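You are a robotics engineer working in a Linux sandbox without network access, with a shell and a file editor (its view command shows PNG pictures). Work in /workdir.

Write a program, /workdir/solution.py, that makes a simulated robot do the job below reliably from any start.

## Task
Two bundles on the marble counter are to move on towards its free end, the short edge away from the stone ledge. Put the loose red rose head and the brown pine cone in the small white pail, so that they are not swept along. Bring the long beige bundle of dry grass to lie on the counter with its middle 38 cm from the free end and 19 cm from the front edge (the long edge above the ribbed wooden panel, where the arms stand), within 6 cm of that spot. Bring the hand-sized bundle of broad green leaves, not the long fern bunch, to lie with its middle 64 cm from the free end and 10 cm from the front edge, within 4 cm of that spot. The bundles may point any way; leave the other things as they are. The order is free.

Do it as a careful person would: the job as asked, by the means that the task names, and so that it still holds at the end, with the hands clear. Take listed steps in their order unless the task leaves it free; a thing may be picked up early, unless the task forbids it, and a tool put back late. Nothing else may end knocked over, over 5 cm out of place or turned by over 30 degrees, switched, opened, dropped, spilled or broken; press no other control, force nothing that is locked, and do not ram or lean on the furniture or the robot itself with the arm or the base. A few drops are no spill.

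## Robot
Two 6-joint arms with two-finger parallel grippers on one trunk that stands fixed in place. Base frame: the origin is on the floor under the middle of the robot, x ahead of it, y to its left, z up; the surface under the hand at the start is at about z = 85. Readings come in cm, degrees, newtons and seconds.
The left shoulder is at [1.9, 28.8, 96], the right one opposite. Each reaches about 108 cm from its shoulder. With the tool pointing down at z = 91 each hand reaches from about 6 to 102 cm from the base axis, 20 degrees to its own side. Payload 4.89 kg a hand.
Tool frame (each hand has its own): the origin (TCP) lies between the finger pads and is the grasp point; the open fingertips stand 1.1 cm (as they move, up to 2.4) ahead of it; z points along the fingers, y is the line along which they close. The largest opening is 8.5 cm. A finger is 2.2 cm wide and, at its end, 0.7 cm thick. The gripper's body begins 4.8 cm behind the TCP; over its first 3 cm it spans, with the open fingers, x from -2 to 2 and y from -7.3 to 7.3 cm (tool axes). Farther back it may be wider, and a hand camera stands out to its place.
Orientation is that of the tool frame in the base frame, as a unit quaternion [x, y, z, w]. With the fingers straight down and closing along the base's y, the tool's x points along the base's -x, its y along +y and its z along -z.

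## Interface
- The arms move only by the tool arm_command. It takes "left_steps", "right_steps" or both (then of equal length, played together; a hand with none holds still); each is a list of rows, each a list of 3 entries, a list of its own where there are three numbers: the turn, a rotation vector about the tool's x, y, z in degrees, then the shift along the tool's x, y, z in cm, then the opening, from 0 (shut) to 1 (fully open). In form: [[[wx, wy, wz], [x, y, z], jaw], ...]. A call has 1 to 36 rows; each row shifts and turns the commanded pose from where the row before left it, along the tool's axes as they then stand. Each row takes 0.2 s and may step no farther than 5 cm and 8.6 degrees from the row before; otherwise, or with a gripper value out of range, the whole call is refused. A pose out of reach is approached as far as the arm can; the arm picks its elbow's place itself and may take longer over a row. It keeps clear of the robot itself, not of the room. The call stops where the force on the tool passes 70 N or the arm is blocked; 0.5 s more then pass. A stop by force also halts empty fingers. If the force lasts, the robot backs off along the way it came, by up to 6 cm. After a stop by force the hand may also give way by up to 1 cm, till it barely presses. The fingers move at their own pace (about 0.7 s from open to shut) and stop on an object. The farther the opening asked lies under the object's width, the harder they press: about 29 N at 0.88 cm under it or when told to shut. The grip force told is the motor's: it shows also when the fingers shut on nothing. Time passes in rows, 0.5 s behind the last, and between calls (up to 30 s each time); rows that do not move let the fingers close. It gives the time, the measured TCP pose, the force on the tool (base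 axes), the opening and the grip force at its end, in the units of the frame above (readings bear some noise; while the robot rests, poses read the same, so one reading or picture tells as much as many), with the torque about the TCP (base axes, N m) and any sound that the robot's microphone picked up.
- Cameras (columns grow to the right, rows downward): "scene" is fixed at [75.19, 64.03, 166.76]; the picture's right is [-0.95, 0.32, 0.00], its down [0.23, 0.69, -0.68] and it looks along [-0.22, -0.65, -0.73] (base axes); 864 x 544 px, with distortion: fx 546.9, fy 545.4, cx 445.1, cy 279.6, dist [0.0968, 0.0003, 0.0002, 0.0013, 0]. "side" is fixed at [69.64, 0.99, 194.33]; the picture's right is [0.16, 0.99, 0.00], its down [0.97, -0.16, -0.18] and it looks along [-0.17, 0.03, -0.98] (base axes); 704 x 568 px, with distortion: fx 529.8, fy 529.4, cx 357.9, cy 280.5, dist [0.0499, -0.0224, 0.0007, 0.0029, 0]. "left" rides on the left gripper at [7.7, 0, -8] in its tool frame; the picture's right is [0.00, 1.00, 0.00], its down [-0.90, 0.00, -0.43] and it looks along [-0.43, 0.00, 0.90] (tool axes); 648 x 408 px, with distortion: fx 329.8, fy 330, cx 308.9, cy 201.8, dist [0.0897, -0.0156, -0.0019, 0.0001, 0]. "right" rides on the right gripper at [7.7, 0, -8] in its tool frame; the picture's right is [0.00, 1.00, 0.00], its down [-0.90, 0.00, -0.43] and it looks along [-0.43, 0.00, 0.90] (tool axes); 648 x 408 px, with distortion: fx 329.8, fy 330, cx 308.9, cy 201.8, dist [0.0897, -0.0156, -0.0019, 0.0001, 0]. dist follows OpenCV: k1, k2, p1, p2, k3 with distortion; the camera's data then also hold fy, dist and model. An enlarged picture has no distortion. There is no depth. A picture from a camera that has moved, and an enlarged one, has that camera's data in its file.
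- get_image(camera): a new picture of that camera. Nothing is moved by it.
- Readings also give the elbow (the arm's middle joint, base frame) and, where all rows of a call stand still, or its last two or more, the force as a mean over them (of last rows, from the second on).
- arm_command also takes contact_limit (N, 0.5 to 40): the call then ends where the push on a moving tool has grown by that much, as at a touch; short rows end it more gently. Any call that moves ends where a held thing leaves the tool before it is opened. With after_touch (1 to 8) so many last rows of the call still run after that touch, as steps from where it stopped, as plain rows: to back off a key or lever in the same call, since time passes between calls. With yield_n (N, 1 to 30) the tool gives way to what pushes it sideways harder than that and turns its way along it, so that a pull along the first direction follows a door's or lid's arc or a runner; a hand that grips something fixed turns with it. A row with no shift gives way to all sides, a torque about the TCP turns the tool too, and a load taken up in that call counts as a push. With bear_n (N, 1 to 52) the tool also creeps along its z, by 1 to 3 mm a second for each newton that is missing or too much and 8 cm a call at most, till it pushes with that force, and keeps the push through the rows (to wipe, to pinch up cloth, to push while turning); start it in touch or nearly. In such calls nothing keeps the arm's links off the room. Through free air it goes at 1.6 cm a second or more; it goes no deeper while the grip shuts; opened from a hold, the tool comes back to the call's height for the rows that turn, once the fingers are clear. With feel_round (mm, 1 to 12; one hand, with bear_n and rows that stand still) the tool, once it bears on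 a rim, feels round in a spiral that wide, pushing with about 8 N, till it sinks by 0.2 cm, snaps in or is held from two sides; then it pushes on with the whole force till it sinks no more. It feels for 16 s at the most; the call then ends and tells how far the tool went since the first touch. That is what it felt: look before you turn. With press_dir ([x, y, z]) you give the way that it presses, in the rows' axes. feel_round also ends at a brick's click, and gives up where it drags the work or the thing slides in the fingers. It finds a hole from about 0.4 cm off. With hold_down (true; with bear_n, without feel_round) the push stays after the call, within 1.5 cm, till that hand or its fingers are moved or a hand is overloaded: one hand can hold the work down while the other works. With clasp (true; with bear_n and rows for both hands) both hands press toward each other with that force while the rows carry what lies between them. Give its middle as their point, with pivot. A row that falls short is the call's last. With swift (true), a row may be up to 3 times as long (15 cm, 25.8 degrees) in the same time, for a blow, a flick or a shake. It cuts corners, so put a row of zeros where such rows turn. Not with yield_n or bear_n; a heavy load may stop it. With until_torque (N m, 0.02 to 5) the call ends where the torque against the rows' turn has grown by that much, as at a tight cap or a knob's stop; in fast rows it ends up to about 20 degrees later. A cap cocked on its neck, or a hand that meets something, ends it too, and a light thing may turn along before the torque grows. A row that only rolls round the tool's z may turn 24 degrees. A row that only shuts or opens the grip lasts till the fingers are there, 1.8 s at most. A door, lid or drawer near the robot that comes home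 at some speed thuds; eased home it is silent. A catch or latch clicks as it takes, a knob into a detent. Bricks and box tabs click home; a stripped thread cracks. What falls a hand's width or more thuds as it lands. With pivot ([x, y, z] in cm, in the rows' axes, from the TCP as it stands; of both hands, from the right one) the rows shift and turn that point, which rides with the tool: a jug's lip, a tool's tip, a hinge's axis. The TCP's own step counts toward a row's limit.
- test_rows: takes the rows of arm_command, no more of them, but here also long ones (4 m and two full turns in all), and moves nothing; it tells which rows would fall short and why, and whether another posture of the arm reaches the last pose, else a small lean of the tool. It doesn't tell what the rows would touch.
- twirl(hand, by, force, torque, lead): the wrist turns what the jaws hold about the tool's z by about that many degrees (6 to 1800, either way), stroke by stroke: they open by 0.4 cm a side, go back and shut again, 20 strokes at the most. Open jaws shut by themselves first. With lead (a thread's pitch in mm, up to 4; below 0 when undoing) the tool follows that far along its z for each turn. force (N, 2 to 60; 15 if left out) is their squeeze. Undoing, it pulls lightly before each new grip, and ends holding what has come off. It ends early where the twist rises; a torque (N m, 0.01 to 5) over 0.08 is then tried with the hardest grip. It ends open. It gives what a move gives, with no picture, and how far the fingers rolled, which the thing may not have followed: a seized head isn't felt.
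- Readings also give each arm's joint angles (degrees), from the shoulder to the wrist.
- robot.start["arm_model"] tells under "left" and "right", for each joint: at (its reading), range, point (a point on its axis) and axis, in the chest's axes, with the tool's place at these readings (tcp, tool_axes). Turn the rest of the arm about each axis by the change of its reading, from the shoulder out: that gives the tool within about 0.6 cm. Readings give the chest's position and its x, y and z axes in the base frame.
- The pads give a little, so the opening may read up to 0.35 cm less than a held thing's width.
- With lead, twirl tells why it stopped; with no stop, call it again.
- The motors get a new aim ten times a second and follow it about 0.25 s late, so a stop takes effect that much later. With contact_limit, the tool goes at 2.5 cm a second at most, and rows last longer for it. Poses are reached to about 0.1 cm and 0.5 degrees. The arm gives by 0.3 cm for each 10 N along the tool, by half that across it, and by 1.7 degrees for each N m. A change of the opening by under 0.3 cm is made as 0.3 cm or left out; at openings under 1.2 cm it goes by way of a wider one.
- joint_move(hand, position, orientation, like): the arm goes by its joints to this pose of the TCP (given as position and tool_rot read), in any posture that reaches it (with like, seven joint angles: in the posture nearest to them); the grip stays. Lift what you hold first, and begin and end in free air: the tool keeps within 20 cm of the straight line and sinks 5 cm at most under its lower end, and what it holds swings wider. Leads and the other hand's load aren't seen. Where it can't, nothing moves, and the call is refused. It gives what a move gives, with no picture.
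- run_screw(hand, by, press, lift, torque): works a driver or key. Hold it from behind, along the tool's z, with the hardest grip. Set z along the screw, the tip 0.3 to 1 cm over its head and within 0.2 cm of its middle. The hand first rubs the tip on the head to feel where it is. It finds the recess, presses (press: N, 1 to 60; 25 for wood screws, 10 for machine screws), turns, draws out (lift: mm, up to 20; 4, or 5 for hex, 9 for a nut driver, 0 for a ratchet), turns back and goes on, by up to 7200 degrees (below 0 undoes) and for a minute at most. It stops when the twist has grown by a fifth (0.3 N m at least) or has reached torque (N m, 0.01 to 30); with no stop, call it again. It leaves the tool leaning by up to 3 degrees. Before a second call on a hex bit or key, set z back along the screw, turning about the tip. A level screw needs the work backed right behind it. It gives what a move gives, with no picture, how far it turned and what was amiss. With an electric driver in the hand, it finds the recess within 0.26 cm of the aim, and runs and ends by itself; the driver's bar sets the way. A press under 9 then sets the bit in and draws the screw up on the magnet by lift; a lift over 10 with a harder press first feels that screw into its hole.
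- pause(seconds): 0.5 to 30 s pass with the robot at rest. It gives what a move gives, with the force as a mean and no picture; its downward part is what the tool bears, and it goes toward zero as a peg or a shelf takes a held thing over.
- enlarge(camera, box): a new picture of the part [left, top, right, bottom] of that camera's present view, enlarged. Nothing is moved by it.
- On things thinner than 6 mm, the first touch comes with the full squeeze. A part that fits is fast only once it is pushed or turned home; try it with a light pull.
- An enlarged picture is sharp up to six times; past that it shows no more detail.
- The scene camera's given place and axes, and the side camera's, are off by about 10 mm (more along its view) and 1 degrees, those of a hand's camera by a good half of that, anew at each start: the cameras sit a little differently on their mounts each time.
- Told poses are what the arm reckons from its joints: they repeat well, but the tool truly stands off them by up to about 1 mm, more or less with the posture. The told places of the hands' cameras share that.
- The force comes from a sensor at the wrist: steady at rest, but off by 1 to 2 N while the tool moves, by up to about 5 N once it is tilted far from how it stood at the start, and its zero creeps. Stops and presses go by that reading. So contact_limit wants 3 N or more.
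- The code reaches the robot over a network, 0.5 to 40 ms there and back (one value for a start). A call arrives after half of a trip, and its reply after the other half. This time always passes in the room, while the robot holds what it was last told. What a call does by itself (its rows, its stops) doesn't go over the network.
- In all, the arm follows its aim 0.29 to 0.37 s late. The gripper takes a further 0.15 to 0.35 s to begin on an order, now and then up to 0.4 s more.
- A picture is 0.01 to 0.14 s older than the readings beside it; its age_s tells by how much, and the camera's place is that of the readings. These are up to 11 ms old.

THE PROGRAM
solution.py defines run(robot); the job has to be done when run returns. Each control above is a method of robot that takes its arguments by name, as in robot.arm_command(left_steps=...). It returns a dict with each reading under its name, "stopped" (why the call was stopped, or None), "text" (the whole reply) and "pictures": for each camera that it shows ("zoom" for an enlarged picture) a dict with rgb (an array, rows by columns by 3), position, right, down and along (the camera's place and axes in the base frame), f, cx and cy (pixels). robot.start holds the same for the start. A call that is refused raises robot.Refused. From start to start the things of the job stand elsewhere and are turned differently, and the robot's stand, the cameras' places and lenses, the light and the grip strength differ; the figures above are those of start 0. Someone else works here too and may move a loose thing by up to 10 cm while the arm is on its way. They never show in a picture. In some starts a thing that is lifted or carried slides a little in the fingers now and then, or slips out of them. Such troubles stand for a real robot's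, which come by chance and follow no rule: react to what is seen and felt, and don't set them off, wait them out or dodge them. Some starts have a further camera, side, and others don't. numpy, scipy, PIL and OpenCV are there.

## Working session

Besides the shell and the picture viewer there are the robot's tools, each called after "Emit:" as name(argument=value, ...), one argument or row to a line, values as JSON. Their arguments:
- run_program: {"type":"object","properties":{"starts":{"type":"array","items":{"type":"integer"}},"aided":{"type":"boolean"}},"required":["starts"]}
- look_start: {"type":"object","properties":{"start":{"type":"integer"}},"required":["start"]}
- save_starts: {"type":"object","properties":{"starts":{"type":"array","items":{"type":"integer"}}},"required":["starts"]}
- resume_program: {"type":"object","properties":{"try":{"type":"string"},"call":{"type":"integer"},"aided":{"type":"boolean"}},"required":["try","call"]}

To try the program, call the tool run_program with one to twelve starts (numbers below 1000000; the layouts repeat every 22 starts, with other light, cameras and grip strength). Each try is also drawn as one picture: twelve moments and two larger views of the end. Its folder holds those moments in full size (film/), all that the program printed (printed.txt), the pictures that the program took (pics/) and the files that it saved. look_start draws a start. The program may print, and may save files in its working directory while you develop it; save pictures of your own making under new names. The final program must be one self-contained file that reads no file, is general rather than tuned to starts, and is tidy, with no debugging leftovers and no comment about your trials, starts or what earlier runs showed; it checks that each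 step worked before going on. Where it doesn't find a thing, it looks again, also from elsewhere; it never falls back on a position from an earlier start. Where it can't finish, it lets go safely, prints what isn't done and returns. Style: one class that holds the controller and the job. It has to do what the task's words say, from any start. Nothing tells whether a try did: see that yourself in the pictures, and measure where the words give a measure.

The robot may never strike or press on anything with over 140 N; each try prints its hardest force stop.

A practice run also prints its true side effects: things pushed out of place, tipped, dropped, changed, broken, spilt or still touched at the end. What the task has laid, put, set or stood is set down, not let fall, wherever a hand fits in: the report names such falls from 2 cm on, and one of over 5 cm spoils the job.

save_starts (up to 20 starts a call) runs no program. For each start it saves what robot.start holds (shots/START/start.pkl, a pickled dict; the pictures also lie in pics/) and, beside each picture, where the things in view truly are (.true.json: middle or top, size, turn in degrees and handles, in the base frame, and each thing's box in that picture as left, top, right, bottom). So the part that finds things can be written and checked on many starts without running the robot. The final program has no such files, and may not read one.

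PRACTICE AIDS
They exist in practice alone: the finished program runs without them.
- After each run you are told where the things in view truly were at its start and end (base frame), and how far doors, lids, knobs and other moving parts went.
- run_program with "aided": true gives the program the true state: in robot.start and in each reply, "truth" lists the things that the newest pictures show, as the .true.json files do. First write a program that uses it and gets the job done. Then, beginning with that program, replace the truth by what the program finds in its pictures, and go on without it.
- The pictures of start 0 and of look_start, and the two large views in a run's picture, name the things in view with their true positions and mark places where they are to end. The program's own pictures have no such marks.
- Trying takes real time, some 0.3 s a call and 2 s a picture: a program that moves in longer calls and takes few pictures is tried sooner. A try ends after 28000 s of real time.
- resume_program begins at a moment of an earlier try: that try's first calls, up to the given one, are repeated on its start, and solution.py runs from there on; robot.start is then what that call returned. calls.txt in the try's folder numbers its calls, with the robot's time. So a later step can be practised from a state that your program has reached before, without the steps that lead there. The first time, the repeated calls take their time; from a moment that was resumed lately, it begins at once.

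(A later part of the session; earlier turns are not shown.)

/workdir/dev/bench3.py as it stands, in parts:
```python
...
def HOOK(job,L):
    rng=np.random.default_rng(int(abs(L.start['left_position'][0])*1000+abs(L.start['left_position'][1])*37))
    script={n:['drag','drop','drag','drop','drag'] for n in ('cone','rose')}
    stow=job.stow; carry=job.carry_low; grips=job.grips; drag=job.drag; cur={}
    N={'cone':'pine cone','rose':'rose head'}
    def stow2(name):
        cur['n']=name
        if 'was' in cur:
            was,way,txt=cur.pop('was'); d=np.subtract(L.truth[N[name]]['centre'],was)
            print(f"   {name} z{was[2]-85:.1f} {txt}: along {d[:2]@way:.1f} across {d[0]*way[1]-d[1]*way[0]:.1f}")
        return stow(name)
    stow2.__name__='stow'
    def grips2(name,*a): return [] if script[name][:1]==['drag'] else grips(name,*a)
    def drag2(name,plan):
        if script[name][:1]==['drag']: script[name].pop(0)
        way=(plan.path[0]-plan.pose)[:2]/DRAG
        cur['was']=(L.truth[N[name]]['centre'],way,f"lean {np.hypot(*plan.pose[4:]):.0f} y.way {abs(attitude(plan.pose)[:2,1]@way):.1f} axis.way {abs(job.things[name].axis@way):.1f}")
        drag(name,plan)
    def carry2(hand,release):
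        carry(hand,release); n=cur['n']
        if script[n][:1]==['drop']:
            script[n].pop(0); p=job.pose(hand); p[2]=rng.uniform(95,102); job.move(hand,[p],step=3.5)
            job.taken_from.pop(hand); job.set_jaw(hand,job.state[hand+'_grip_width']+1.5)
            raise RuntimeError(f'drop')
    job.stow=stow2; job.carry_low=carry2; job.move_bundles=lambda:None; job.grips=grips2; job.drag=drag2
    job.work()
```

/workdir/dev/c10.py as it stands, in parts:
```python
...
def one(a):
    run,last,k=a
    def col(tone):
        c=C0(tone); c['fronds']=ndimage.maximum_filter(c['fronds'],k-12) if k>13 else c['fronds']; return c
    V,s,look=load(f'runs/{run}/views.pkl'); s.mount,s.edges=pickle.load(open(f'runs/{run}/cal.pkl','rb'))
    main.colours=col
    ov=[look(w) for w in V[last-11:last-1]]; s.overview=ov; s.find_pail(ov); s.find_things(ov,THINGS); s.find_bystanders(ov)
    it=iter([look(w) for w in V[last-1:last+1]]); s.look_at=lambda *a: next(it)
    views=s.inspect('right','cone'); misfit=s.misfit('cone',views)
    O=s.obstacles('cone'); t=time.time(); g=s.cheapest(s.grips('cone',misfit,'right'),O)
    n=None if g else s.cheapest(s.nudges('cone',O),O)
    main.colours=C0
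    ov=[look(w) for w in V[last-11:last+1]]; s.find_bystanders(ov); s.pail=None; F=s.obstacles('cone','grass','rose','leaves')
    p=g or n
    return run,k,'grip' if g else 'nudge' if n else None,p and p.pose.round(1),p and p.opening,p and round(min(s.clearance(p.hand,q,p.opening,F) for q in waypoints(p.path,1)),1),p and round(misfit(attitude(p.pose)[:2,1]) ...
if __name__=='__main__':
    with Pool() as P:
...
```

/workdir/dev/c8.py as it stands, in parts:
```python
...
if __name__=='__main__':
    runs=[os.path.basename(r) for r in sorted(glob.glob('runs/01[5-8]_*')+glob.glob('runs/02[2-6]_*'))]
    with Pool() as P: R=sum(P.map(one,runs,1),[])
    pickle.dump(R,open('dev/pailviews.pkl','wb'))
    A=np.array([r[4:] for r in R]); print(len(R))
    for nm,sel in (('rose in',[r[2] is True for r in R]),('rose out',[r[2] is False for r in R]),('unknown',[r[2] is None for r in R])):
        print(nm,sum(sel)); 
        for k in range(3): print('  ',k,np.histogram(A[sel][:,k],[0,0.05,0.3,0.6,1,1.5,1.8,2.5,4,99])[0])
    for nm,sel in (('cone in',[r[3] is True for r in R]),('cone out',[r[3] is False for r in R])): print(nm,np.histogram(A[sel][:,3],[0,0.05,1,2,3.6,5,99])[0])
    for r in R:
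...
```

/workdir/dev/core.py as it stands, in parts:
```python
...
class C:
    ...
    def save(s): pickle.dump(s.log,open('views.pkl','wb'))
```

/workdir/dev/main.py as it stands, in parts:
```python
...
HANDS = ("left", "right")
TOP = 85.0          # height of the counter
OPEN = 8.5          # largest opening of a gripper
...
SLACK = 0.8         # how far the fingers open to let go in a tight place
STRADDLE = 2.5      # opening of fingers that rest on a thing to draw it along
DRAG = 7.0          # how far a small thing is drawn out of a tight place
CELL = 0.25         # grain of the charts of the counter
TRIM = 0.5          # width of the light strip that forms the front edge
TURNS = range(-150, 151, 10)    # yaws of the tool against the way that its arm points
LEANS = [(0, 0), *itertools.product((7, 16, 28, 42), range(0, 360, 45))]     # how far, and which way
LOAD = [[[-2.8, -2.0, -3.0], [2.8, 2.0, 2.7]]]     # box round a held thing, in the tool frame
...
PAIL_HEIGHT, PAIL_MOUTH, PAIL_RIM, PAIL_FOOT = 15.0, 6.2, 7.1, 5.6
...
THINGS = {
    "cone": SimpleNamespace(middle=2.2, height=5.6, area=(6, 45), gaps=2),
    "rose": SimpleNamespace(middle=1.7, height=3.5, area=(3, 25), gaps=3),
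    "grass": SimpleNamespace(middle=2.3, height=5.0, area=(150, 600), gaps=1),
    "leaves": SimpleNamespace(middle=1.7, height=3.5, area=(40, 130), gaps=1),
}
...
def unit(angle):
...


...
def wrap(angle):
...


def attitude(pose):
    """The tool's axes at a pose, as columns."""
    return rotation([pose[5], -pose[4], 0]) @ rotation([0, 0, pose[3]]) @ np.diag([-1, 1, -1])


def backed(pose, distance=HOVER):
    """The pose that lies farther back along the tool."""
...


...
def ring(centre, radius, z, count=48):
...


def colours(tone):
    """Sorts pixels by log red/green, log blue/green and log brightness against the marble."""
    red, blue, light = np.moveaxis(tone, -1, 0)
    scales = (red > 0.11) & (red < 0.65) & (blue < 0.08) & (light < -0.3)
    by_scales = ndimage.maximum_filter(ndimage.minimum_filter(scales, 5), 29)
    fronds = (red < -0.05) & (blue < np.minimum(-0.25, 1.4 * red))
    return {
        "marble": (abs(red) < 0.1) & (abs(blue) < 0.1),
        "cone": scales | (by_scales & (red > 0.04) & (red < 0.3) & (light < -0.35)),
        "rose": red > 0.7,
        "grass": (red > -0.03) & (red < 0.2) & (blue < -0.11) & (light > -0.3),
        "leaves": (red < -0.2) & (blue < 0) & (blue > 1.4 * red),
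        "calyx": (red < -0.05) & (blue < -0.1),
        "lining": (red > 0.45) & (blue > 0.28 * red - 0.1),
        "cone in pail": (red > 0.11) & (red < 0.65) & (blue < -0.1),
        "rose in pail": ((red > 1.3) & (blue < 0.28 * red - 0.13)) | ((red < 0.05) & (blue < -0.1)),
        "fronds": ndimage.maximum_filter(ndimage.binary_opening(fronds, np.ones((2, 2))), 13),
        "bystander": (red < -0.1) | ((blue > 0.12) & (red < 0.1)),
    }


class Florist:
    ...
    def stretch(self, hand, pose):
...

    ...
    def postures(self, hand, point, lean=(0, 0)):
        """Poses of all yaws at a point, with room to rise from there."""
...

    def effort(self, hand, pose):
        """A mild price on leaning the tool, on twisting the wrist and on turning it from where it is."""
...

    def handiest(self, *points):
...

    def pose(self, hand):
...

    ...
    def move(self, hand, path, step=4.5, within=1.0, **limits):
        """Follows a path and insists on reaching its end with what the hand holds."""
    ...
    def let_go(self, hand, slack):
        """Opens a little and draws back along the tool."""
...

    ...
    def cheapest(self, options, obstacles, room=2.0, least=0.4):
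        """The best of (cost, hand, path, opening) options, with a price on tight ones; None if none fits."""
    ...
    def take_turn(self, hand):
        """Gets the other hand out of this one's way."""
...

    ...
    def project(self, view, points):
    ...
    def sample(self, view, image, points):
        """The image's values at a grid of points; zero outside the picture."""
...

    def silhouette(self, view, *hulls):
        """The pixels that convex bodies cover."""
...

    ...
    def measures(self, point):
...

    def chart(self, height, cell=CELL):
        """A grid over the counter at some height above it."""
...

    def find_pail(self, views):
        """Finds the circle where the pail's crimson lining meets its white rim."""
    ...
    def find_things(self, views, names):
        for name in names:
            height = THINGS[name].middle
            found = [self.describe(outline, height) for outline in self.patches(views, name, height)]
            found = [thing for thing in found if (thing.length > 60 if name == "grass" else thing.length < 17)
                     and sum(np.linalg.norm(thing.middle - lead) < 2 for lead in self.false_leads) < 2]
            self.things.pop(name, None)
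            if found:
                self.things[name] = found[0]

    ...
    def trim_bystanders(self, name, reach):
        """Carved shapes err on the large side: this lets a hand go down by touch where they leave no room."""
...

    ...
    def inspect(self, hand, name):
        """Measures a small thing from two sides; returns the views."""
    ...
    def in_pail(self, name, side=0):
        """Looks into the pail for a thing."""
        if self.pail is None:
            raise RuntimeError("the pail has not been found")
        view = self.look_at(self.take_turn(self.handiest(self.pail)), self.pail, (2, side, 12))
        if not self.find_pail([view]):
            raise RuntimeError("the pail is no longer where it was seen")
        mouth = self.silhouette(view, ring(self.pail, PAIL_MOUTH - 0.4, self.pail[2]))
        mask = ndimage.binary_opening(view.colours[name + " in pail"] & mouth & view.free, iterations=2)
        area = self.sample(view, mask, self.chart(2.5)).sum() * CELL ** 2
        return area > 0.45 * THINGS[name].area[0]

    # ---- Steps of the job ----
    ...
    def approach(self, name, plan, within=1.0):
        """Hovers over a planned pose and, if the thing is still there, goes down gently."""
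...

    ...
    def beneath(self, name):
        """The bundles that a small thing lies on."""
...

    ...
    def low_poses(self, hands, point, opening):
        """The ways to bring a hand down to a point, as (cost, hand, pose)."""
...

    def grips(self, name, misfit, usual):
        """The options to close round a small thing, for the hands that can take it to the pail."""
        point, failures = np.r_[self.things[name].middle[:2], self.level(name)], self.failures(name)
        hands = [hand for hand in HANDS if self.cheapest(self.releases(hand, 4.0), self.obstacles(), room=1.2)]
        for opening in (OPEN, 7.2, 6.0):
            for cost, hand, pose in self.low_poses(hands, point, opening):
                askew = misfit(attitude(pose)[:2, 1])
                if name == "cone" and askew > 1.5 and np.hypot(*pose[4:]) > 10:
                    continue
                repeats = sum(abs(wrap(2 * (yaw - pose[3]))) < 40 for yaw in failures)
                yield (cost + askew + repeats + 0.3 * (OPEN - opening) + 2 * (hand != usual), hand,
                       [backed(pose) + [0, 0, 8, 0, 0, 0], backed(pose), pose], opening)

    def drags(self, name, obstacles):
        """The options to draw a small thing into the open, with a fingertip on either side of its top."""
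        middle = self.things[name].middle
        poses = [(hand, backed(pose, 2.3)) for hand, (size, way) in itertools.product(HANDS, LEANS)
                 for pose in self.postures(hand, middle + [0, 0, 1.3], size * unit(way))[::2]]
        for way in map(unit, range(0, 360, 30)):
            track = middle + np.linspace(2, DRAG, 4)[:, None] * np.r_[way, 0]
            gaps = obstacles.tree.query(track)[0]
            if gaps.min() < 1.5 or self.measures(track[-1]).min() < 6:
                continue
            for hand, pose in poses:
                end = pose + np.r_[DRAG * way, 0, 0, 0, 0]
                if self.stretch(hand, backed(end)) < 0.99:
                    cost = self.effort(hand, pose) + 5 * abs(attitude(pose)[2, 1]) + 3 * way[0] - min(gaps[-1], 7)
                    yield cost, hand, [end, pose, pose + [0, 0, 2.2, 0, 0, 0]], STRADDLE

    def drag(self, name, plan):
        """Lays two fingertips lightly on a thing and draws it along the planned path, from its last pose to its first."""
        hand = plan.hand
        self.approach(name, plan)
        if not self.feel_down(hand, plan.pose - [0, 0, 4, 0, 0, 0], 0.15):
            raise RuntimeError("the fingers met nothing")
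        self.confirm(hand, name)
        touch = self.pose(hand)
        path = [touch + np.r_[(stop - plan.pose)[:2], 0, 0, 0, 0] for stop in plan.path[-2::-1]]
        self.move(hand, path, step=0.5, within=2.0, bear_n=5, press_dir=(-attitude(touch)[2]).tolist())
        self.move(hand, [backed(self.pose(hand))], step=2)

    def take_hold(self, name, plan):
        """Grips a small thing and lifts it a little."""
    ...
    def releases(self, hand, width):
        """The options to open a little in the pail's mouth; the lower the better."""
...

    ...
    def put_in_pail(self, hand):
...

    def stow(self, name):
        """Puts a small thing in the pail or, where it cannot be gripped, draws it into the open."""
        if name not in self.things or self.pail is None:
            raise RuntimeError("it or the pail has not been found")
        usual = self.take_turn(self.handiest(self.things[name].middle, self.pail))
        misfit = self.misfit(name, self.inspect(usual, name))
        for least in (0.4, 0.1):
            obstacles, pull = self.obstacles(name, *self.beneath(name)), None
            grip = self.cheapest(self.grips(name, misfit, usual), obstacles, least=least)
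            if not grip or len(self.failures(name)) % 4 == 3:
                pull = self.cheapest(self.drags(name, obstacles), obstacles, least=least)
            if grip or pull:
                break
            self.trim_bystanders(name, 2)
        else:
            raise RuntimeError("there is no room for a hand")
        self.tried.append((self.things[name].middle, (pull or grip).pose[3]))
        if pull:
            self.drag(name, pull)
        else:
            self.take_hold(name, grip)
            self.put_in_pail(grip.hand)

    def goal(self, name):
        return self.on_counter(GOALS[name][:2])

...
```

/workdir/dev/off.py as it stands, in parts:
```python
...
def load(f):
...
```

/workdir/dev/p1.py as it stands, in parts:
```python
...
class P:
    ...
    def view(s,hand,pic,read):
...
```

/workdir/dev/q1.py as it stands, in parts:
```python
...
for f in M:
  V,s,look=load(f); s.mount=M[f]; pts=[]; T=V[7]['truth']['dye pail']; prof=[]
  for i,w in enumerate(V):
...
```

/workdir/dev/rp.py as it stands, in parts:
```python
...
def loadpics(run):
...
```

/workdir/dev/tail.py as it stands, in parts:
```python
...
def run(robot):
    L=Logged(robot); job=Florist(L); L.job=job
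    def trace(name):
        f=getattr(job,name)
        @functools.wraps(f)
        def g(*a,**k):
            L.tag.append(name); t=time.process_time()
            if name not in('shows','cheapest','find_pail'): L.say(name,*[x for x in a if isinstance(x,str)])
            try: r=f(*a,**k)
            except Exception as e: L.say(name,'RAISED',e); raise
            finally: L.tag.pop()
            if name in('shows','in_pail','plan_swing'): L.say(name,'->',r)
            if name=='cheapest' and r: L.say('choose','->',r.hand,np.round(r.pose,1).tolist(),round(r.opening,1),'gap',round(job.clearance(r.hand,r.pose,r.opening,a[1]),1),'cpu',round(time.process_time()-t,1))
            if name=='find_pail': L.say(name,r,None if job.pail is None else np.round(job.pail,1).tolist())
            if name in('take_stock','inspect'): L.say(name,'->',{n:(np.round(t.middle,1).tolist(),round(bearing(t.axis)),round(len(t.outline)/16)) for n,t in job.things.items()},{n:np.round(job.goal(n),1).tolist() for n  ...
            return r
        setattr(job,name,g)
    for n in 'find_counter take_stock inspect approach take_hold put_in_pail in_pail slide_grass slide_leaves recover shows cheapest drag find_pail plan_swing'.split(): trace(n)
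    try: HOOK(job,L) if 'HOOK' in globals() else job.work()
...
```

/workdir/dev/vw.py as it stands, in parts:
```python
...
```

```bash
cd /workdir; grep -n " view " runs/033_start140/log.txt | sed -n 26,28p; cat > dev/c11.py <<'E'
import sys; sys.path.insert(0,'dev')
from off import *
from PIL import Image
V,s,look=load('runs/033_start143/views.pkl'); s.mount,s.edges=pickle.load(open('runs/033_start143/cal.pkl','rb'))
w=V[124]; v=look(w); s.find_pail([v]); im=w['pic']['rgb'].copy()
mouth=s.silhouette(v,ring(s.pail,PAIL_MOUTH-0.4,s.pail[2])); red,blue,light=np.moveaxis(v.tone,-1,0)
a=ndimage.binary_opening((red>1.3)&(blue<0.28*red-0.13)&mouth&v.free,iterations=2); b=ndimage.binary_opening((red<0.05)&(blue<-0.1)&mouth&v.free,iterations=2)
for m in (a,b): print(s.sample(v,m,s.chart(2.5)).sum()*CELL**2, v.tone[m].mean(0) if m.any() else None)
im2=im.copy(); im2[a]=[0,255,255]; im2[b]=[0,255,0]
V2,s2,look2=load('runs/033_start140/views.pkl')
I=[i for i,w in enumerate(V2) if w['tag'].endswith('inspect')][2:4]
Image.fromarray(np.vstack([np.hstack([im,im2]),np.hstack([V2[i]['pic']['rgb'] for i in I])])).save('dev/t.png')
E
python dev/c11.py
```

```text
83:  #51 view 25 right
86:  #53 view 26 right
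102:  #58 view 27 left
1.3757324 [ 1.37  0.2  -1.04]
0.0 None
```

View /workdir/dev/t.png

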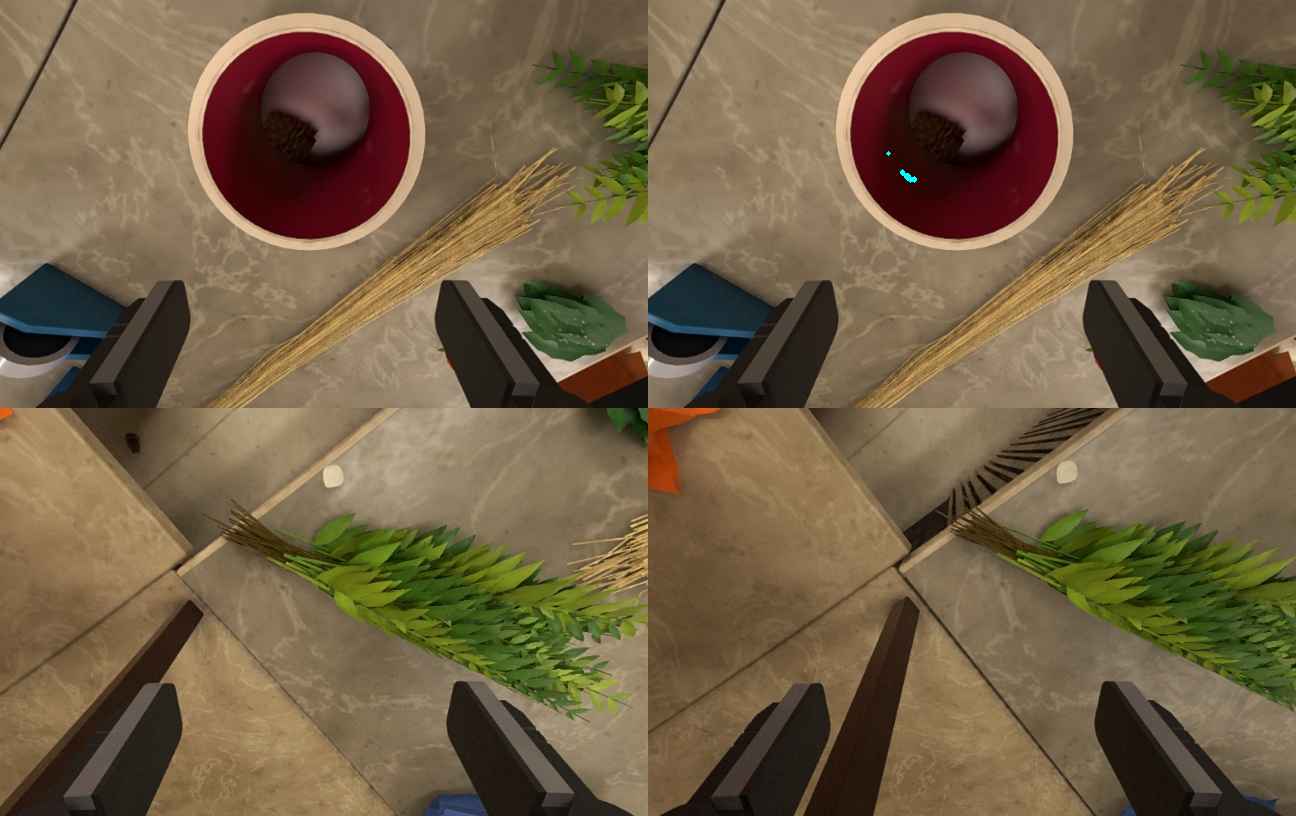

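```bash
cd /workdir; cat > dev/c12.py <<'E'
import sys; sys.path.insert(0,'dev')
from rp import *
from multiprocessing import Pool
def areas(s,view):
    if not s.find_pail([view]): return None
    mouth=s.silhouette(view,ring(s.pail,PAIL_MOUTH-0.4,s.pail[2])); red,blue,light=np.moveaxis(view.tone,-1,0)
    G=(red<0.05)&(blue<-0.1); ch=s.chart(2.5); ch=ch[np.linalg.norm(ch[...,:2]-s.pail[:2],axis=-1)<16][None]
    def A(m,r=99):
        c=ch[np.linalg.norm(ch[...,:2]-s.pail[:2],axis=-1)<r][None]
        return s.sample(view,ndimage.binary_opening(m&mouth&view.free,iterations=2),c).sum()*CELL**2
    R=lambda k,r0=1.3:(red>r0)&(blue<0.28*red-k)
    return [A(R(0.13)|G),A(R(0.13)|G,7),A(R(0.13)|G,6),A(R(0.2)|G),A(R(0.2)|G,7),A(R(0.25)|G,7),A(R(0.13,1.5)|G,7),A(view.colours['cone in pail']),A(view.colours['cone in pail'],7)]
def one(run):
    out=[]
    if os.path.exists(f'runs/{run}/views.pkl') and os.path.exists(f'runs/{run}/cal.pkl'):
        V,s,look=load(f'runs/{run}/views.pkl'); s.mount,s.edges=pickle.load(open(f'runs/{run}/cal.pkl','rb'))
        C=[(i,w) for i,w in enumerate(V) if w['tag'].endswith('in_pail')]
        for i,w in C:
            T=w['truth']; a=areas(s,look(w))
            if a is None: continue
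            inside=lambda n: bool(np.linalg.norm(np.subtract(T[n]['centre'][:2],s.pail[:2]))<6) if n in T else None
            out.append((run,i,inside('rose head'),inside('pine cone'),*a))
    else:
        V,s,look,views=loadpics(run); s.find_pail(views); P=s.pail.copy()
        for i,w in enumerate(V):
            s.state={**s.robot.start,**w['read']}; p=s.pose(w['cam'])
            if np.linalg.norm(p[:2]-P[:2])<7 and 110.8<p[2]<114:
                a=areas(s,look(w))
                if a: out.append((run,i,None,None,*a))
    return out
if __name__=='__main__':
    runs=[os.path.basename(r) for r in sorted(glob.glob('runs/01[5-8]_*')+glob.glob('runs/02[2-68]_*')+glob.glob('runs/03[0-3]_*'))]
    with Pool() as P: R=sum(P.map(one,runs,1),[])
    pickle.dump(R,open('dev/pailviews.pkl','wb'))
    A=np.array([r[4:] for r in R]); print(len(R)); B=[0,0.05,0.3,0.6,1,1.5,1.8,2.5,4,99]; print(B)
    for nm,sel in (('rose in',[r[2] is True for r in R]),('rose out',[r[2] is False for r in R]),('unknown',[r[2] is None for r in R])):
        print(nm,sum(sel)); 
        for k in range(7): print('  ',k,np.histogram(A[sel][:,k],B)[0])
    for nm,sel in (('cone in',[r[3] is True for r in R]),('cone out',[r[3] is False for r in R]),('?',[r[3] is None for r in R])):
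        for k in (7,8): print(nm,np.histogram(A[sel][:,k],[0,0.05,1,2,2.7,3.6,5,99])[0])
    for r in R:
        if 0.2<r[4]<3 or (r[2] and r[4]<3): print(r[:4],np.round(r[4:],1))
E
time python dev/c12.py
```

```text
658
[0, 0.05, 0.3, 0.6, 1, 1.5, 1.8, 2.5, 4, 99]
rose in 95
   0 [ 8  1  0  0  0  0  0  8 78]
   1 [34  0  0  0  0  0  0  7 54]
   2 [34  0  0  0  0  0  0  7 54]
   3 [ 9  0  0  4  6  3 14 24 35]
   4 [34  0  0  4  6  3 14 20 14]
   5 [34  1  4 24 11  2  7  5  7]
   6 [34  0  0  0  0  0  0  8 53]
rose out 338
   0 [334   2   0   0   2   0   0   0   0]
   1 [338   0   0   0   0   0   0   0   0]
   2 [338   0   0   0   0   0   0   0   0]
   3 [338   0   0   0   0   0   0   0   0]
   4 [338   0   0   0   0   0   0   0   0]
   5 [338   0   0   0   0   0   0   0   0]
   6 [338   0   0   0   0   0   0   0   0]
unknown 225
   0 [137   2   0   3   0   2   0   8  73]
   1 [156   0   0   0   0   2   0   8  59]
   2 [156   0   0   0   0   2   0   9  58]
   3 [141   1   0   0   6   7  13  21  36]
   4 [156   0   0   0   6   7  10  20  26]
   5 [156   0   5  14  14   5   6  14  11]
   6 [156   0   0   0   2   0   2  13  52]
cone in [  9   0   1   0   0   0 225]
cone in [ 29   1   2   1   0   0 202]
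cone out [196   2   0   0   0   0   0]
cone out [196   2   0   0   0   0   0]
? [ 71   1   2   2   0   1 148]
? [ 86   0   1   2   0   1 135]
('016_start127', 20, None, None) [0.6 0.  0.  0.3 0.  0.  0.  4.9 4.9]
('017_start16', 138, True, True) [0. 0. 0. 0. 0. 0. 0. 0. 0.]
('018_start1', 238, True, False) [0. 0. 0. 0. 0. 0. 0. 0. 0.]
('018_start20', 110, True, True) [0.  0.  0.  0.  0.  0.  0.  9.9 9.9]
('018_start6', 110, True, True) [ 0.   0.   0.   0.   0.   0.   0.  11.9 11.9]
('022_start18', 33, True, True) [0. 0. 0. 0. 0. 0. 0. 0. 0.]
('023_start1', 110, True, True) [0. 0. 0. 0. 0. 0. 0. 0. 0.]
('023_start17', 124, True, True) [0.1 0.  0.  0.  0.  0.  0.  8.8 8.8]
('024_start142', 15, None, None) [ 0.7  0.   0.   0.   0.   0.   0.  13.8 13.8]
('025_start149', 21, None, None) [1.7 1.7 1.7 1.1 1.1 1.1 1.3 7.5 7.5]
('025_start149', 44, None, None) [ 1.6  1.6  1.6  1.3  1.3  1.3  1.3 10.  10. ]
('025_start154', 29, None, None) [ 0.2  0.   0.   0.   0.   0.   0.  11.5 11.5]
('028_start149', 64, True, True) [ 3.   0.   0.   2.6  0.   0.   0.  12.3 12.3]
('028_start150', 20, True, True) [0. 0. 0. 0. 0. 0. 0. 0. 0.]
('030_start14', 110, True, True) [0. 0. 0. 0. 0. 0. 0. 0. 0.]
('030_start151', 125, False, True) [ 1.1  0.   0.   0.   0.   0.   0.  12.2 12.2]
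('031_start161', 29, None, None) [ 0.8  0.   0.   0.   0.   0.   0.  12.5 12.5]
('033_start143', 124, False, True) [ 1.4  0.   0.   0.   0.   0.   0.  12.5 12.5]
real	2m15.449s
user	3m58.261s
sys	0m22.162s
```

```bash
cd /workdir; cat > dev/c13.py <<'E'
import sys; sys.path.insert(0,'dev')
from rp import *
from vw import sheet
R=pickle.load(open('dev/pailviews.pkl','rb'))
sel=[r for r in R if r[2] and r[4]>2 and r[5]==0]; print([(r[0],r[1]) for r in sel])
sel=sel[::4][:7]+[r for r in R if r[2] and r[4]<1][:5]
ims=[];lab=[]
for r in sel:
    V,s,look=load(f'runs/{r[0]}/views.pkl'); s.mount,s.edges=pickle.load(open(f'runs/{r[0]}/cal.pkl','rb'))
    w=V[r[1]]; v=look(w); s.find_pail([v]); im=w['pic']['rgb'].copy()
    mouth=s.silhouette(v,ring(s.pail,PAIL_MOUTH-0.4,s.pail[2])); m=ndimage.binary_opening(v.colours['rose in pail']&mouth,iterations=2)
    im[m&~ndimage.binary_erosion(m)]=[0,255,255]
    for p in s.project(v,ring(s.pail,7,TOP+2.5)): cv2.circle(im,tuple(map(int,p)),1,(0,255,0),-1)
    c=s.project(v,s.pail[None])[0].astype(int); im=np.pad(im,((150,150),(150,150),(0,0)))[c[1]:c[1]+300,c[0]:c[0]+300]
    ims.append(im); lab.append(f"{r[0][:3]} {r[0][9:]} {r[1]} {r[4]:.1f}"); print(r[:2],w['truth']['rose head']['centre'],s.pail.round(1),w['truth']['dye pail']['centre'])
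cv2.imwrite('dev/t.png',np.vstack([np.hstack([cv2.putText(np.ascontiguousarray(i[...,::-1]),l,(4,16),0,0.5,(0,255,255),1) for i,l in zip(ims[k:k+4],lab[k:k+4])]) for k in (0,4,8)]))
E
python dev/c13.py
```

```text
[('017_start14', 180), ('017_start15', 125), ('018_start14', 110), ('022_start0', 49), ('022_start12', 33), ('022_start3', 33), ('022_start7', 33), ('023_start11', 314), ('023_start14', 138), ('023_start5', 110), ('023_start9', 110), ('026_start146', 20), ('026_start149', 20), ('026_start151', 20), ('028_start141', 35), ('028_start143', 20), ('028_start146', 20), ('028_start149', 64), ('028_start151', 20), ('030_start145', 170), ('030_start149', 171), ('030_start151', 155), ('032_start162', 35), ('033_start140', 273), ('033_start158', 170)]
('017_start14', 180) [82.4, -14.8, 105.3] [ 82.5 -14.6 100. ] [82.5, -14.8, 92.5]
('022_start12', 33) [75.2, -16.1, 105.6] [ 75.4 -16.3 100. ] [75.6, -16.4, 92.5]
('023_start14', 138) [83.1, -14.5, 105.5] [ 82.5 -14.9 100. ] [82.5, -14.8, 92.5]
('026_start149', 20) [89.7, -23.8, 108.6] [ 91.1 -24.  100. ] [91.0, -24.0, 92.5]
('028_start146', 20) [82.4, -14.9, 105.3] [ 82.5 -14.7 100. ] [82.5, -14.9, 92.5]
('030_start149', 171) [91.1, -23.7, 104.4] [ 92.1 -23.8 100. ] [92.2, -23.8, 92.5]
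('033_start158', 170) [81.5, -10.7, 104.9] [ 81.4 -10.8 100. ] [81.5, -10.8, 92.5]
('017_start16', 138) [95.4, -22.1, 108.0] [ 99.2 -22.4 100. ] [98.8, -22.3, 92.5]
('018_start1', 238) [94.8, -20.3, 107.4] [ 98.5 -19.7 100. ] [98.4, -19.4, 92.5]
('018_start20', 110) [84.5, -3.7, 108.4] [ 86.2  -3.  100. ] [86.4, -3.0, 92.5]
('018_start6', 110) [89.8, -10.0, 107.3] [ 92.5  -9.2 100. ] [92.7, -9.4, 92.5]
('022_start18', 33) [91.4, 4.1, 108.0] [ 96.9   2.6 100. ] [96.9, 2.7, 92.5]
```

View /workdir/dev/t.png

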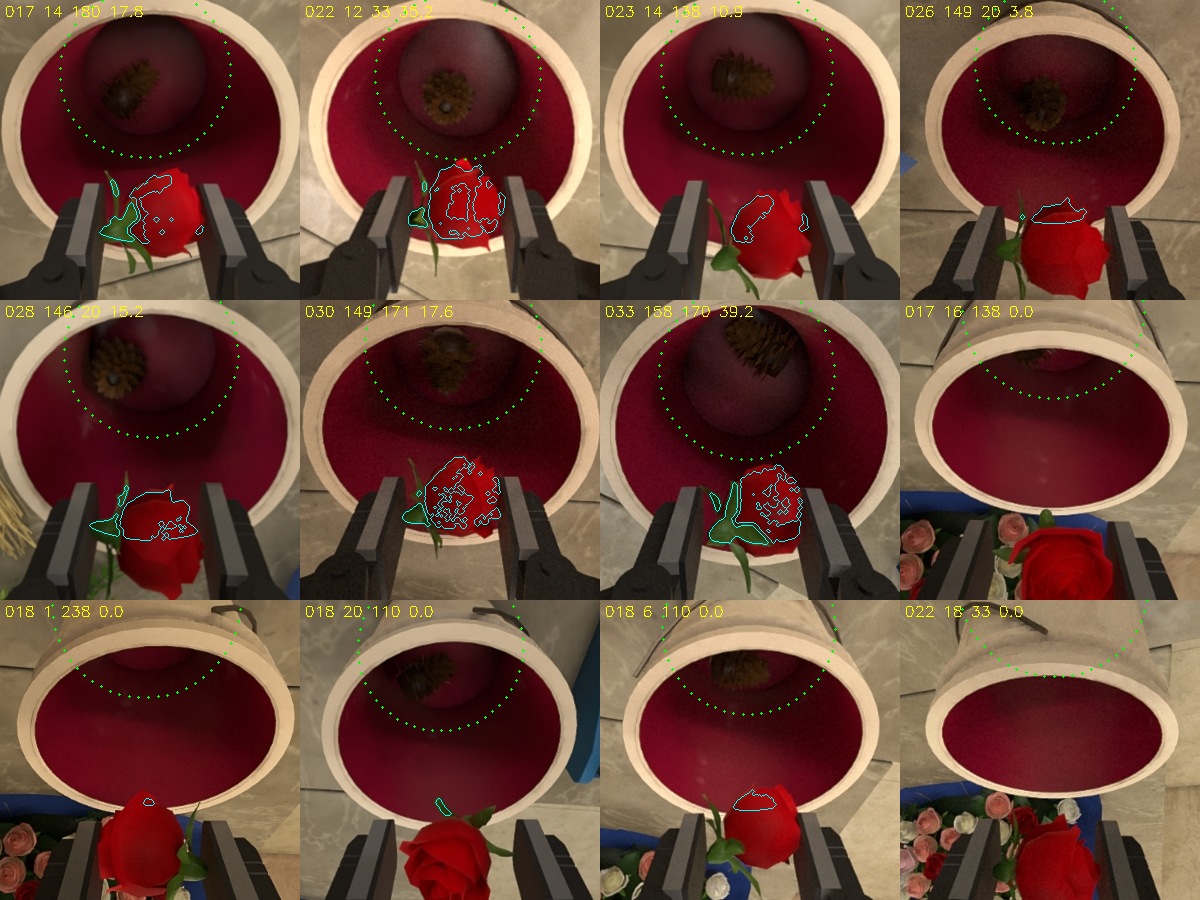

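```bash
cd /workdir; python - <<'E'
s=open('dev/main.py').read()
def rep(a,b):
    global s
    assert s.count(a)==1,a
    s=s.replace(a,b)
rep('''        area = self.sample(view, mask, self.chart(2.5)).sum() * CELL ** 2
        return area > 0.45 * THINGS[name].area[0]
''','''        cells = self.chart(2.5)
        floor = np.linalg.norm(cells[..., :2] - self.pail[:2], axis=-1) < PAIL_MOUTH
        return self.sample(view, mask, cells)[floor].sum() * CELL ** 2 > 0.4 * THINGS[name].area[0]
''')
rep('''TRIM = 0.5          # width of the light strip that forms the front edge
''','''TRIM = 0.5          # width of the light strip that forms the front edge
ROOM = 106.0        # how far from the free end the arms can work, clear of the ledge and its post
''')
rep('''            found = [thing for thing in found if (thing.length > 60 if name == "grass" else thing.length < 17)
''','''            found = [thing for thing in found if (thing.length > 60 if name == "grass" else thing.length < 17)
                     and self.measures(thing.middle)[0] < ROOM
''')
rep('''        self.move(hand, path, step=0.5, within=2.0, bear_n=5, press_dir=(-attitude(touch)[2]).tolist())
        self.move(hand, [backed(self.pose(hand))], step=2)
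''','''        self.move(hand, [touch] * 6 + path, step=0.5, within=3.0, bear_n=5, press_dir=(-attitude(touch)[2]).tolist())
        self.let_go(hand, SLACK)
''')
rep('"""Lays two fingertips lightly on a thing and draws it along the planned path, from its last pose to its first."""','"""Rests two fingertips lightly on a thing and draws it along; the plan\'s path leads back to the thing."""')
open('dev/main.py','w').write(s)
E
awk 'length>120{print FILENAME": "FNR": "length}' dev/main.py
cat dev/main.py dev/tail.py dev/bench3.py > solution.py; python -c "import ast;ast.parse(open('solution.py').read())"
```

```text
(no output)
```

Emit:
run_program(
  starts=[140,143,158],
  aided=true,
)

```text
start 140: the program ran to its end; ended at 944 s after 674 calls; force stops 0; side effects: none; picture: runs/034_start140/film.png
truly, at the start (base frame, cm): rose head middle [48.3, 2.7, 86.7], turned 125.0 degrees; dye pail middle [80.6, 4.6, 92.5], turned -37.0 degrees; pine cone middle [80.1, -12.1, 87.8], turned -80.0 degrees; dry grass bundle middle [62.0, 3.0, 87.7], turned 0.0 degrees; marble counter top [49.0, 10.0, 85.0], turned -90.0 degrees; bundle of washed leaves middle [45.4, -22.7, 86.7], turned 0.0 degrees; fern bunch middle [52.0, -43.2, 89.4], turned -90.0 degrees
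truly, at the end (base frame, cm): rose head middle [82.5, 7.8, 87.1], turned -72.0 degrees; dye pail middle [80.9, 4.8, 92.5], turned -38.0 degrees; pine cone middle [80.1, 5.6, 86.8], turned -114.0 degrees; dry grass bundle middle [62.0, 3.0, 87.7], turned 0.0 degrees; marble counter top [49.0, 10.0, 85.0], turned -90.0 degrees; bundle of washed leaves middle [45.4, -22.7, 86.7], turned 0.0 degrees; fern bunch middle [52.0, -43.2, 89.4], turned -90.0 degrees; rose petal middle [36.6, -46.3, 85.1], turned 110.0 degrees; rose petal middle [62.2, 60.3, 85.2], turned -100.0 degrees
truly, parts that move: blue tape dispenser roll turns from 0 (shut) to 360 (open) degrees: -0 at the start, -0 to -0 on the way, -0 at the end; blue small tape dispenser roll turns from 0 (shut) to 360 (open) degrees: -0 at the start, -0 to -0 on the way, -0 at the end
   cone z2.8 lean 0 y.way 0.4 axis.way 1.0: along 6.6 across -0.2
stow cone: drop
   cone z2.8 lean 0 y.way 1.0 axis.way 1.0: along 6.8 across 0.1
stow cone: drop
   cone z1.4 lean 28 y.way 0.7 axis.way 1.0: along 0.0 across 0.0
   rose z1.7 lean 0 y.way 0.1 axis.way 1.0: along 3.9 across 0.4
stow rose: drop
   rose z1.2 lean 28 y.way 0.7 axis.way 0.5: along 0.6 across -1.2
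stow rose: drop
   rose z1.2 lean 16 y.way 1.0 axis.way 0.9: along 7.2 across -0.5
Not done: the bundle of grass is not at its place; the bundle of leaves is not at its place.

start 143: the program ran to its end; ended at 779 s after 547 calls; force stops 0; side effects: none; picture: runs/034_start143/film.png
truly, at the start (base frame, cm): rose head middle [54.6, -15.2, 86.7], turned 158.0 degrees; dye pail middle [87.7, -25.7, 92.5], turned 90.0 degrees; pine cone middle [82.1, -7.5, 87.8], turned 144.0 degrees; dry grass bundle middle [67.0, -2.0, 87.7], turned 0.0 degrees; marble counter top [54.0, 5.0, 85.0], turned -90.0 degrees; bundle of washed leaves middle [50.4, -27.7, 86.7], turned 0.0 degrees
truly, at the end (base frame, cm): rose head middle [85.2, -28.1, 87.1], turned -92.0 degrees; dye pail middle [87.8, -25.7, 92.5], turned 90.0 degrees; pine cone middle [87.6, -25.0, 86.8], turned 76.0 degrees; dry grass bundle middle [66.9, -2.0, 87.7], turned 0.0 degrees; marble counter top [54.0, 5.0, 85.0], turned -90.0 degrees; bundle of washed leaves middle [50.4, -27.7, 86.7], turned 0.0 degrees; fern bunch middle [56.3, -49.1, 89.4], turned -92.0 degrees; rose petal middle [41.6, -51.3, 85.1], turned 110.0 degrees
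truly, parts that move: blue tape dispenser roll turns from 0 (shut) to 360 (open) degrees: -0 at the start, -0 to -0 on the way, -0 at the end; blue small tape dispenser roll turns from 0 (shut) to 360 (open) degrees: -0 at the start, -0 to -0 on the way, -0 at the end
   cone z2.8 lean 0 y.way 0.9 axis.way 0.7: along 6.8 across -0.5
stow cone: drop
   cone z1.4 lean 0 y.way 1.0 axis.way 1.0: along 0.0 across -0.4
stow cone: drop
   cone z1.4 lean 7 y.way 0.9 axis.way 0.9: along 0.0 across 0.0
   rose z1.7 lean 0 y.way 0.2 axis.way 0.2: along 0.1 across 0.0
stow rose: drop
   rose z1.7 lean 16 y.way 0.9 axis.way 0.6: along 2.8 across 1.2
stow rose: drop
   rose z1.8 lean 0 y.way 1.0 axis.way 0.6: along 7.1 across 0.2
stow rose: it slipped in the fingers
Not done: the bundle of grass is not at its place; the bundle of leaves is not at its place.

start 158: the program ran to its end; ended at 819 s after 573 calls; force stops 0; side effects: none; picture: runs/034_start158/film.png
truly, at the start (base frame, cm): rose head middle [45.1, 8.3, 86.7], turned -100.0 degrees; dye pail middle [81.4, -10.8, 92.5], turned 6.0 degrees; pine cone middle [77.1, 6.1, 87.8], turned 155.0 degrees; dry grass bundle middle [57.0, 3.0, 87.7], turned 0.0 degrees; marble counter top [44.0, 10.0, 85.0], turned -90.0 degrees; bundle of washed leaves middle [42.9, -20.7, 86.7], turned 97.0 degrees
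truly, at the end (base frame, cm): rose head middle [78.3, -10.3, 87.1], turned -84.0 degrees; dye pail middle [81.4, -10.8, 92.5], turned 6.0 degrees; pine cone middle [82.1, -10.8, 88.2], turned 96.0 degrees; dry grass bundle middle [57.0, 3.0, 87.7], turned 0.0 degrees; marble counter top [44.0, 10.0, 85.0], turned -90.0 degrees; bundle of washed leaves middle [42.9, -20.7, 86.7], turned 97.0 degrees; fern bunch middle [47.0, -43.2, 89.4], turned -90.0 degrees; rose petal middle [31.6, -46.3, 85.1], turned 110.0 degrees; rose petal middle [57.2, 60.3, 85.2], turned -100.0 degrees
truly, parts that move: blue tape dispenser roll turns from 0 (shut) to 360 (open) degrees: -0 at the start, -0 to -0 on the way, -0 at the end; blue small tape dispenser roll turns from 0 (shut) to 360 (open) degrees: -0 at the start, -0 to -0 on the way, -0 at the end
   cone z2.8 lean 0 y.way 0.1 axis.way 0.6: along 6.9 across -0.2
stow cone: drop
   cone z2.8 lean 0 y.way 0.8 axis.way 0.2: along 7.0 across -0.0
stow cone: drop
   cone z2.8 lean 7 y.way 0.9 axis.way 0.2: along 7.2 across -0.2
   rose z1.7 lean 0 y.way 0.3 axis.way 0.8: along 1.6 across -0.0
stow rose: drop
   rose z1.2 lean 0 y.way 0.9 axis.way 0.6: along 6.0 across -0.2
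stow rose: drop
   rose z1.7 lean 16 y.way 0.4 axis.way 1.0: along 2.5 across -0.1
Not done: the bundle of grass is not at its place; the bundle of leaves is not at its place.
```

```bash
cd /workdir; python - <<'E'
s=open('dev/main.py').read()
def rep(a,b):
    global s
    assert s.count(a)==1,a
    s=s.replace(a,b)
def between(a,b): return s[s.index(a):s.index(b)]
rep(between("    def grips(self, name, misfit, usual):","    def drag(self, name, plan):"),'''    def grips(self, name, misfit, usual):
        """The options to close round a small thing, for the hands that can take it to the pail."""
        point, failures = np.r_[self.things[name].middle[:2], self.level(name)], self.failures(name)
        hands = [hand for hand in HANDS if self.cheapest(self.releases(hand, 4.0), self.obstacles(), room=1.2)]
        for opening in (OPEN, 7.2, 6.0):
            for cost, hand, pose in self.low_poses(hands, point, opening):
                askew = misfit(attitude(pose)[:2, 1])
                if name == "cone" and askew > 1.5 and np.hypot(*pose[4:]) > 10:
                    continue
                yield (cost + askew + alike(failures, pose) + 0.3 * (OPEN - opening) + 2 * (hand != usual), hand,
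                       [backed(pose) + [0, 0, 8, 0, 0, 0], backed(pose), pose], opening)

    def ways_out(self, name, obstacles, distance):
        """The directions in which a small thing can be moved into the open, as (cost, way)."""
        for way in map(unit, range(0, 360, 30)):
            track = self.things[name].middle + np.linspace(2, distance, 5)[:, None] * np.r_[way, 0]
            gaps = obstacles.tree.query(track)[0]
            if gaps.min() > 1.5 and self.measures(track[-1]).min() > 6:
                yield 3 * way[0] - min(gaps[-1], 7), way

    def nudges(self, name, obstacles, distance=10):
        """The options to push a small thing from behind; each path leads back to where the push begins."""
        thing, level = self.things[name], self.level(name)
        for price, way in self.ways_out(name, obstacles, distance):
            rear = thing.middle[:2] + (min((thing.outline - thing.middle[:2]) @ way) - 2.3) * way
            for cost, hand, pose in self.low_poses(HANDS, np.r_[rear, level], 1.5):
                end = pose + np.r_[distance * way, 0, 0, 0, 0]
                if pose[4:] @ way > -12 and self.stretch(hand, backed(end)) < 0.99:
                    yield price + cost, hand, [backed(end), end, pose, backed(pose), pose], 1.5

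    def nudge(self, name, plan):
        above, end = plan.path[:2]
        self.approach(name, plan)
        self.move(plan.hand, [end, above], step=0.5, contact_limit=4)

    def drags(self, name, misfit, obstacles, distance=7):
        """The options to draw a small thing out of a corner, with a fingertip on either side of its top."""
        ways, failures = list(self.ways_out(name, obstacles, distance)), self.failures(name)
        for hand, (size, side) in itertools.product(HANDS, LEANS):
            for pose in self.postures(hand, self.things[name].middle + [0, 0, 1.3], size * unit(side))[::2]:
                pose, line = backed(pose, 2.3), attitude(pose)[:, 1]
                cost = self.effort(hand, pose) + 5 * abs(line[2]) + misfit(line[:2]) + 2 * alike(failures, pose)
                for price, way in ways:
                    end = pose + np.r_[distance * way, 0, 0, 0, 0]
                    if self.stretch(hand, backed(end)) < 0.99:
                        yield (price + cost - 4 * abs(line[:2] @ way), hand,
                               [end, pose, pose + [0, 0, 2.2, 0, 0, 0]], STRADDLE)

''')
rep('''def attitude(pose):
''','''def alike(yaws, pose):
    """How many of these yaws put the fingers along much the same line as the pose does."""
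    return sum(abs(wrap(2 * (yaw - pose[3]))) < 40 for yaw in yaws)


def attitude(pose):
''')
rep('''DRAG = 7.0          # how far a small thing is drawn out of a tight place
''','')
rep(between("    def stow(self, name):","    def goal(self, name):"),'''    def carry_off(self, name, plan):
        self.take_hold(name, plan)
        self.put_in_pail(plan.hand)

    def stow(self, name):
        """Puts a small thing in the pail or, where it cannot be gripped, pushes or draws it into the open."""
        if name not in self.things or self.pail is None:
            raise RuntimeError("it or the pail has not been found")
        usual = self.take_turn(self.handiest(self.things[name].middle, self.pail))
        misfit = self.misfit(name, self.inspect(usual, name))
        first = max(0, len(self.failures(name)) % 5 - 2)
        for least in (0.4, 0.1):
            obstacles = self.obstacles(name, *self.beneath(name))
            means = [(self.carry_off, self.grips(name, misfit, usual)), (self.nudge, self.nudges(name, obstacles)),
                     (self.drag, self.drags(name, misfit, obstacles))]
            for step, options in means[first:] + means[:first]:
                plan = self.cheapest(options, obstacles, least=least)
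                if plan:
                    self.tried.append((self.things[name].middle, plan.pose[3]))
                    return step(name, plan)
            self.trim_bystanders(name, 2)
        raise RuntimeError("there is no room for a hand")

''')
open('dev/main.py','w').write(s)
t=open('dev/tail.py').read().replace('cheapest drag find_pail','cheapest drag nudge find_pail'); open('dev/tail.py','w').write(t)
t=open('dev/bench3.py').read().replace('/DRAG','/7').replace('job.drag=drag2','job.drag=drag2; nudges=job.nudges; job.nudges=lambda n,*a: [] if script[n][:1]==["drag"] else nudges(n,*a)').replace("['drag','drop','drag','drop','drag']","['drop','drag','drop','drag','drop','drag']").replace("uniform(95,102)","uniform(99,104)"); open('dev/bench3.py','w').write(t)
E
awk 'length>120{print FILENAME": "FNR": "length}' dev/main.py
cat dev/main.py dev/tail.py dev/shim.py > solution.py; python -c "import ast;ast.parse(open('solution.py').read())"
```

```text
(no output)
```

Emit:
resume_program(
  try="031_start162",
  call=82,
  aided=true,
)

```text
start 162: the program ran to its end; ended at 453 s after 219 calls; force stops 0; side effects: none; picture: runs/035_start162/film.png
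truly, at the start (base frame, cm): rose head middle [48.3, 2.7, 86.7], turned 125.0 degrees; dye pail middle [80.6, 4.6, 92.5], turned -37.0 degrees; pine cone middle [80.1, -12.1, 87.8], turned -80.0 degrees; dry grass bundle middle [62.0, 3.0, 87.7], turned 0.0 degrees; marble counter top [49.0, 10.0, 85.0], turned -90.0 degrees; bundle of washed leaves middle [45.4, -22.7, 86.7], turned 0.0 degrees; fern bunch middle [52.0, -43.2, 89.4], turned -90.0 degrees; rose petal middle [36.5, -46.3, 85.1], turned 110.0 degrees
truly, at the end (base frame, cm): rose head middle [80.7, 1.6, 87.1], turned 118.0 degrees; dye pail middle [80.6, 4.6, 92.5], turned -37.0 degrees; pine cone middle [81.2, 5.5, 86.8], turned 28.0 degrees; dry grass bundle middle [53.1, 22.5, 87.7], turned 14.0 degrees; marble counter top [49.0, 10.0, 85.0], turned -90.0 degrees; bundle of washed leaves middle [45.6, -3.3, 86.7], turned 1.0 degrees; fern bunch middle [52.0, -43.2, 89.4], turned -90.0 degrees; rose petal middle [36.5, -46.3, 85.1], turned 110.0 degrees; rose petal middle [62.2, 60.2, 85.2], turned -100.0 degrees
truly, parts that move: blue tape dispenser roll turns from 0 (shut) to 360 (open) degrees: -0 at the start, -0 to -0 on the way, -0 at the end; blue small tape dispenser roll turns from 0 (shut) to 360 (open) degrees: -0 at the start, -0 to -0 on the way, -0 at the end
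Done.
```

```bash
cd /workdir; grep -E "^(inspect ->|drag|nudge|take_hold|.*RAISED)|^choose -> .* (2.5|1.5) gap" runs/035_start162/log.txt | cut -c1-120; cat dev/main.py dev/tail.py dev/bench3.py > solution.py
```

```text
inspect -> {'cone': ([78.0, 13.3, 86.8], -155, 33), 'rose': ([48.1, 3.0, 86.7], 88, 8), 'grass': ([62.2, 3.3, 87.3], 85,
choose -> left [77.3, 14.1, 92.3, -101.8, 19.8, -19.8] 2.5 gap 0.8 cpu 5.0
drag cone
inspect -> {'cone': ([77.1, 14.1, 86.4], -174, 35), 'rose': ([48.1, 3.0, 86.7], 89, 8), 'grass': ([62.2, 3.3, 87.3], 85,
take_hold cone
inspect -> {'rose': ([48.2, 3.1, 86.6], 54, 12), 'grass': ([62.2, 3.3, 87.3], 85, 313), 'leaves': ([45.2, -22.8, 86.7], 
take_hold rose
inspect -> {'grass': ([53.4, 23.3, 87.3], 98, 293), 'leaves': ([44.9, -22.8, 87.3], -158, 139)} 
choose -> right [44.9, -22.8, 93.5, -41.7, 0.0, 0.0] 2.5 gap 9.2 cpu 0.0
drag leaves
```

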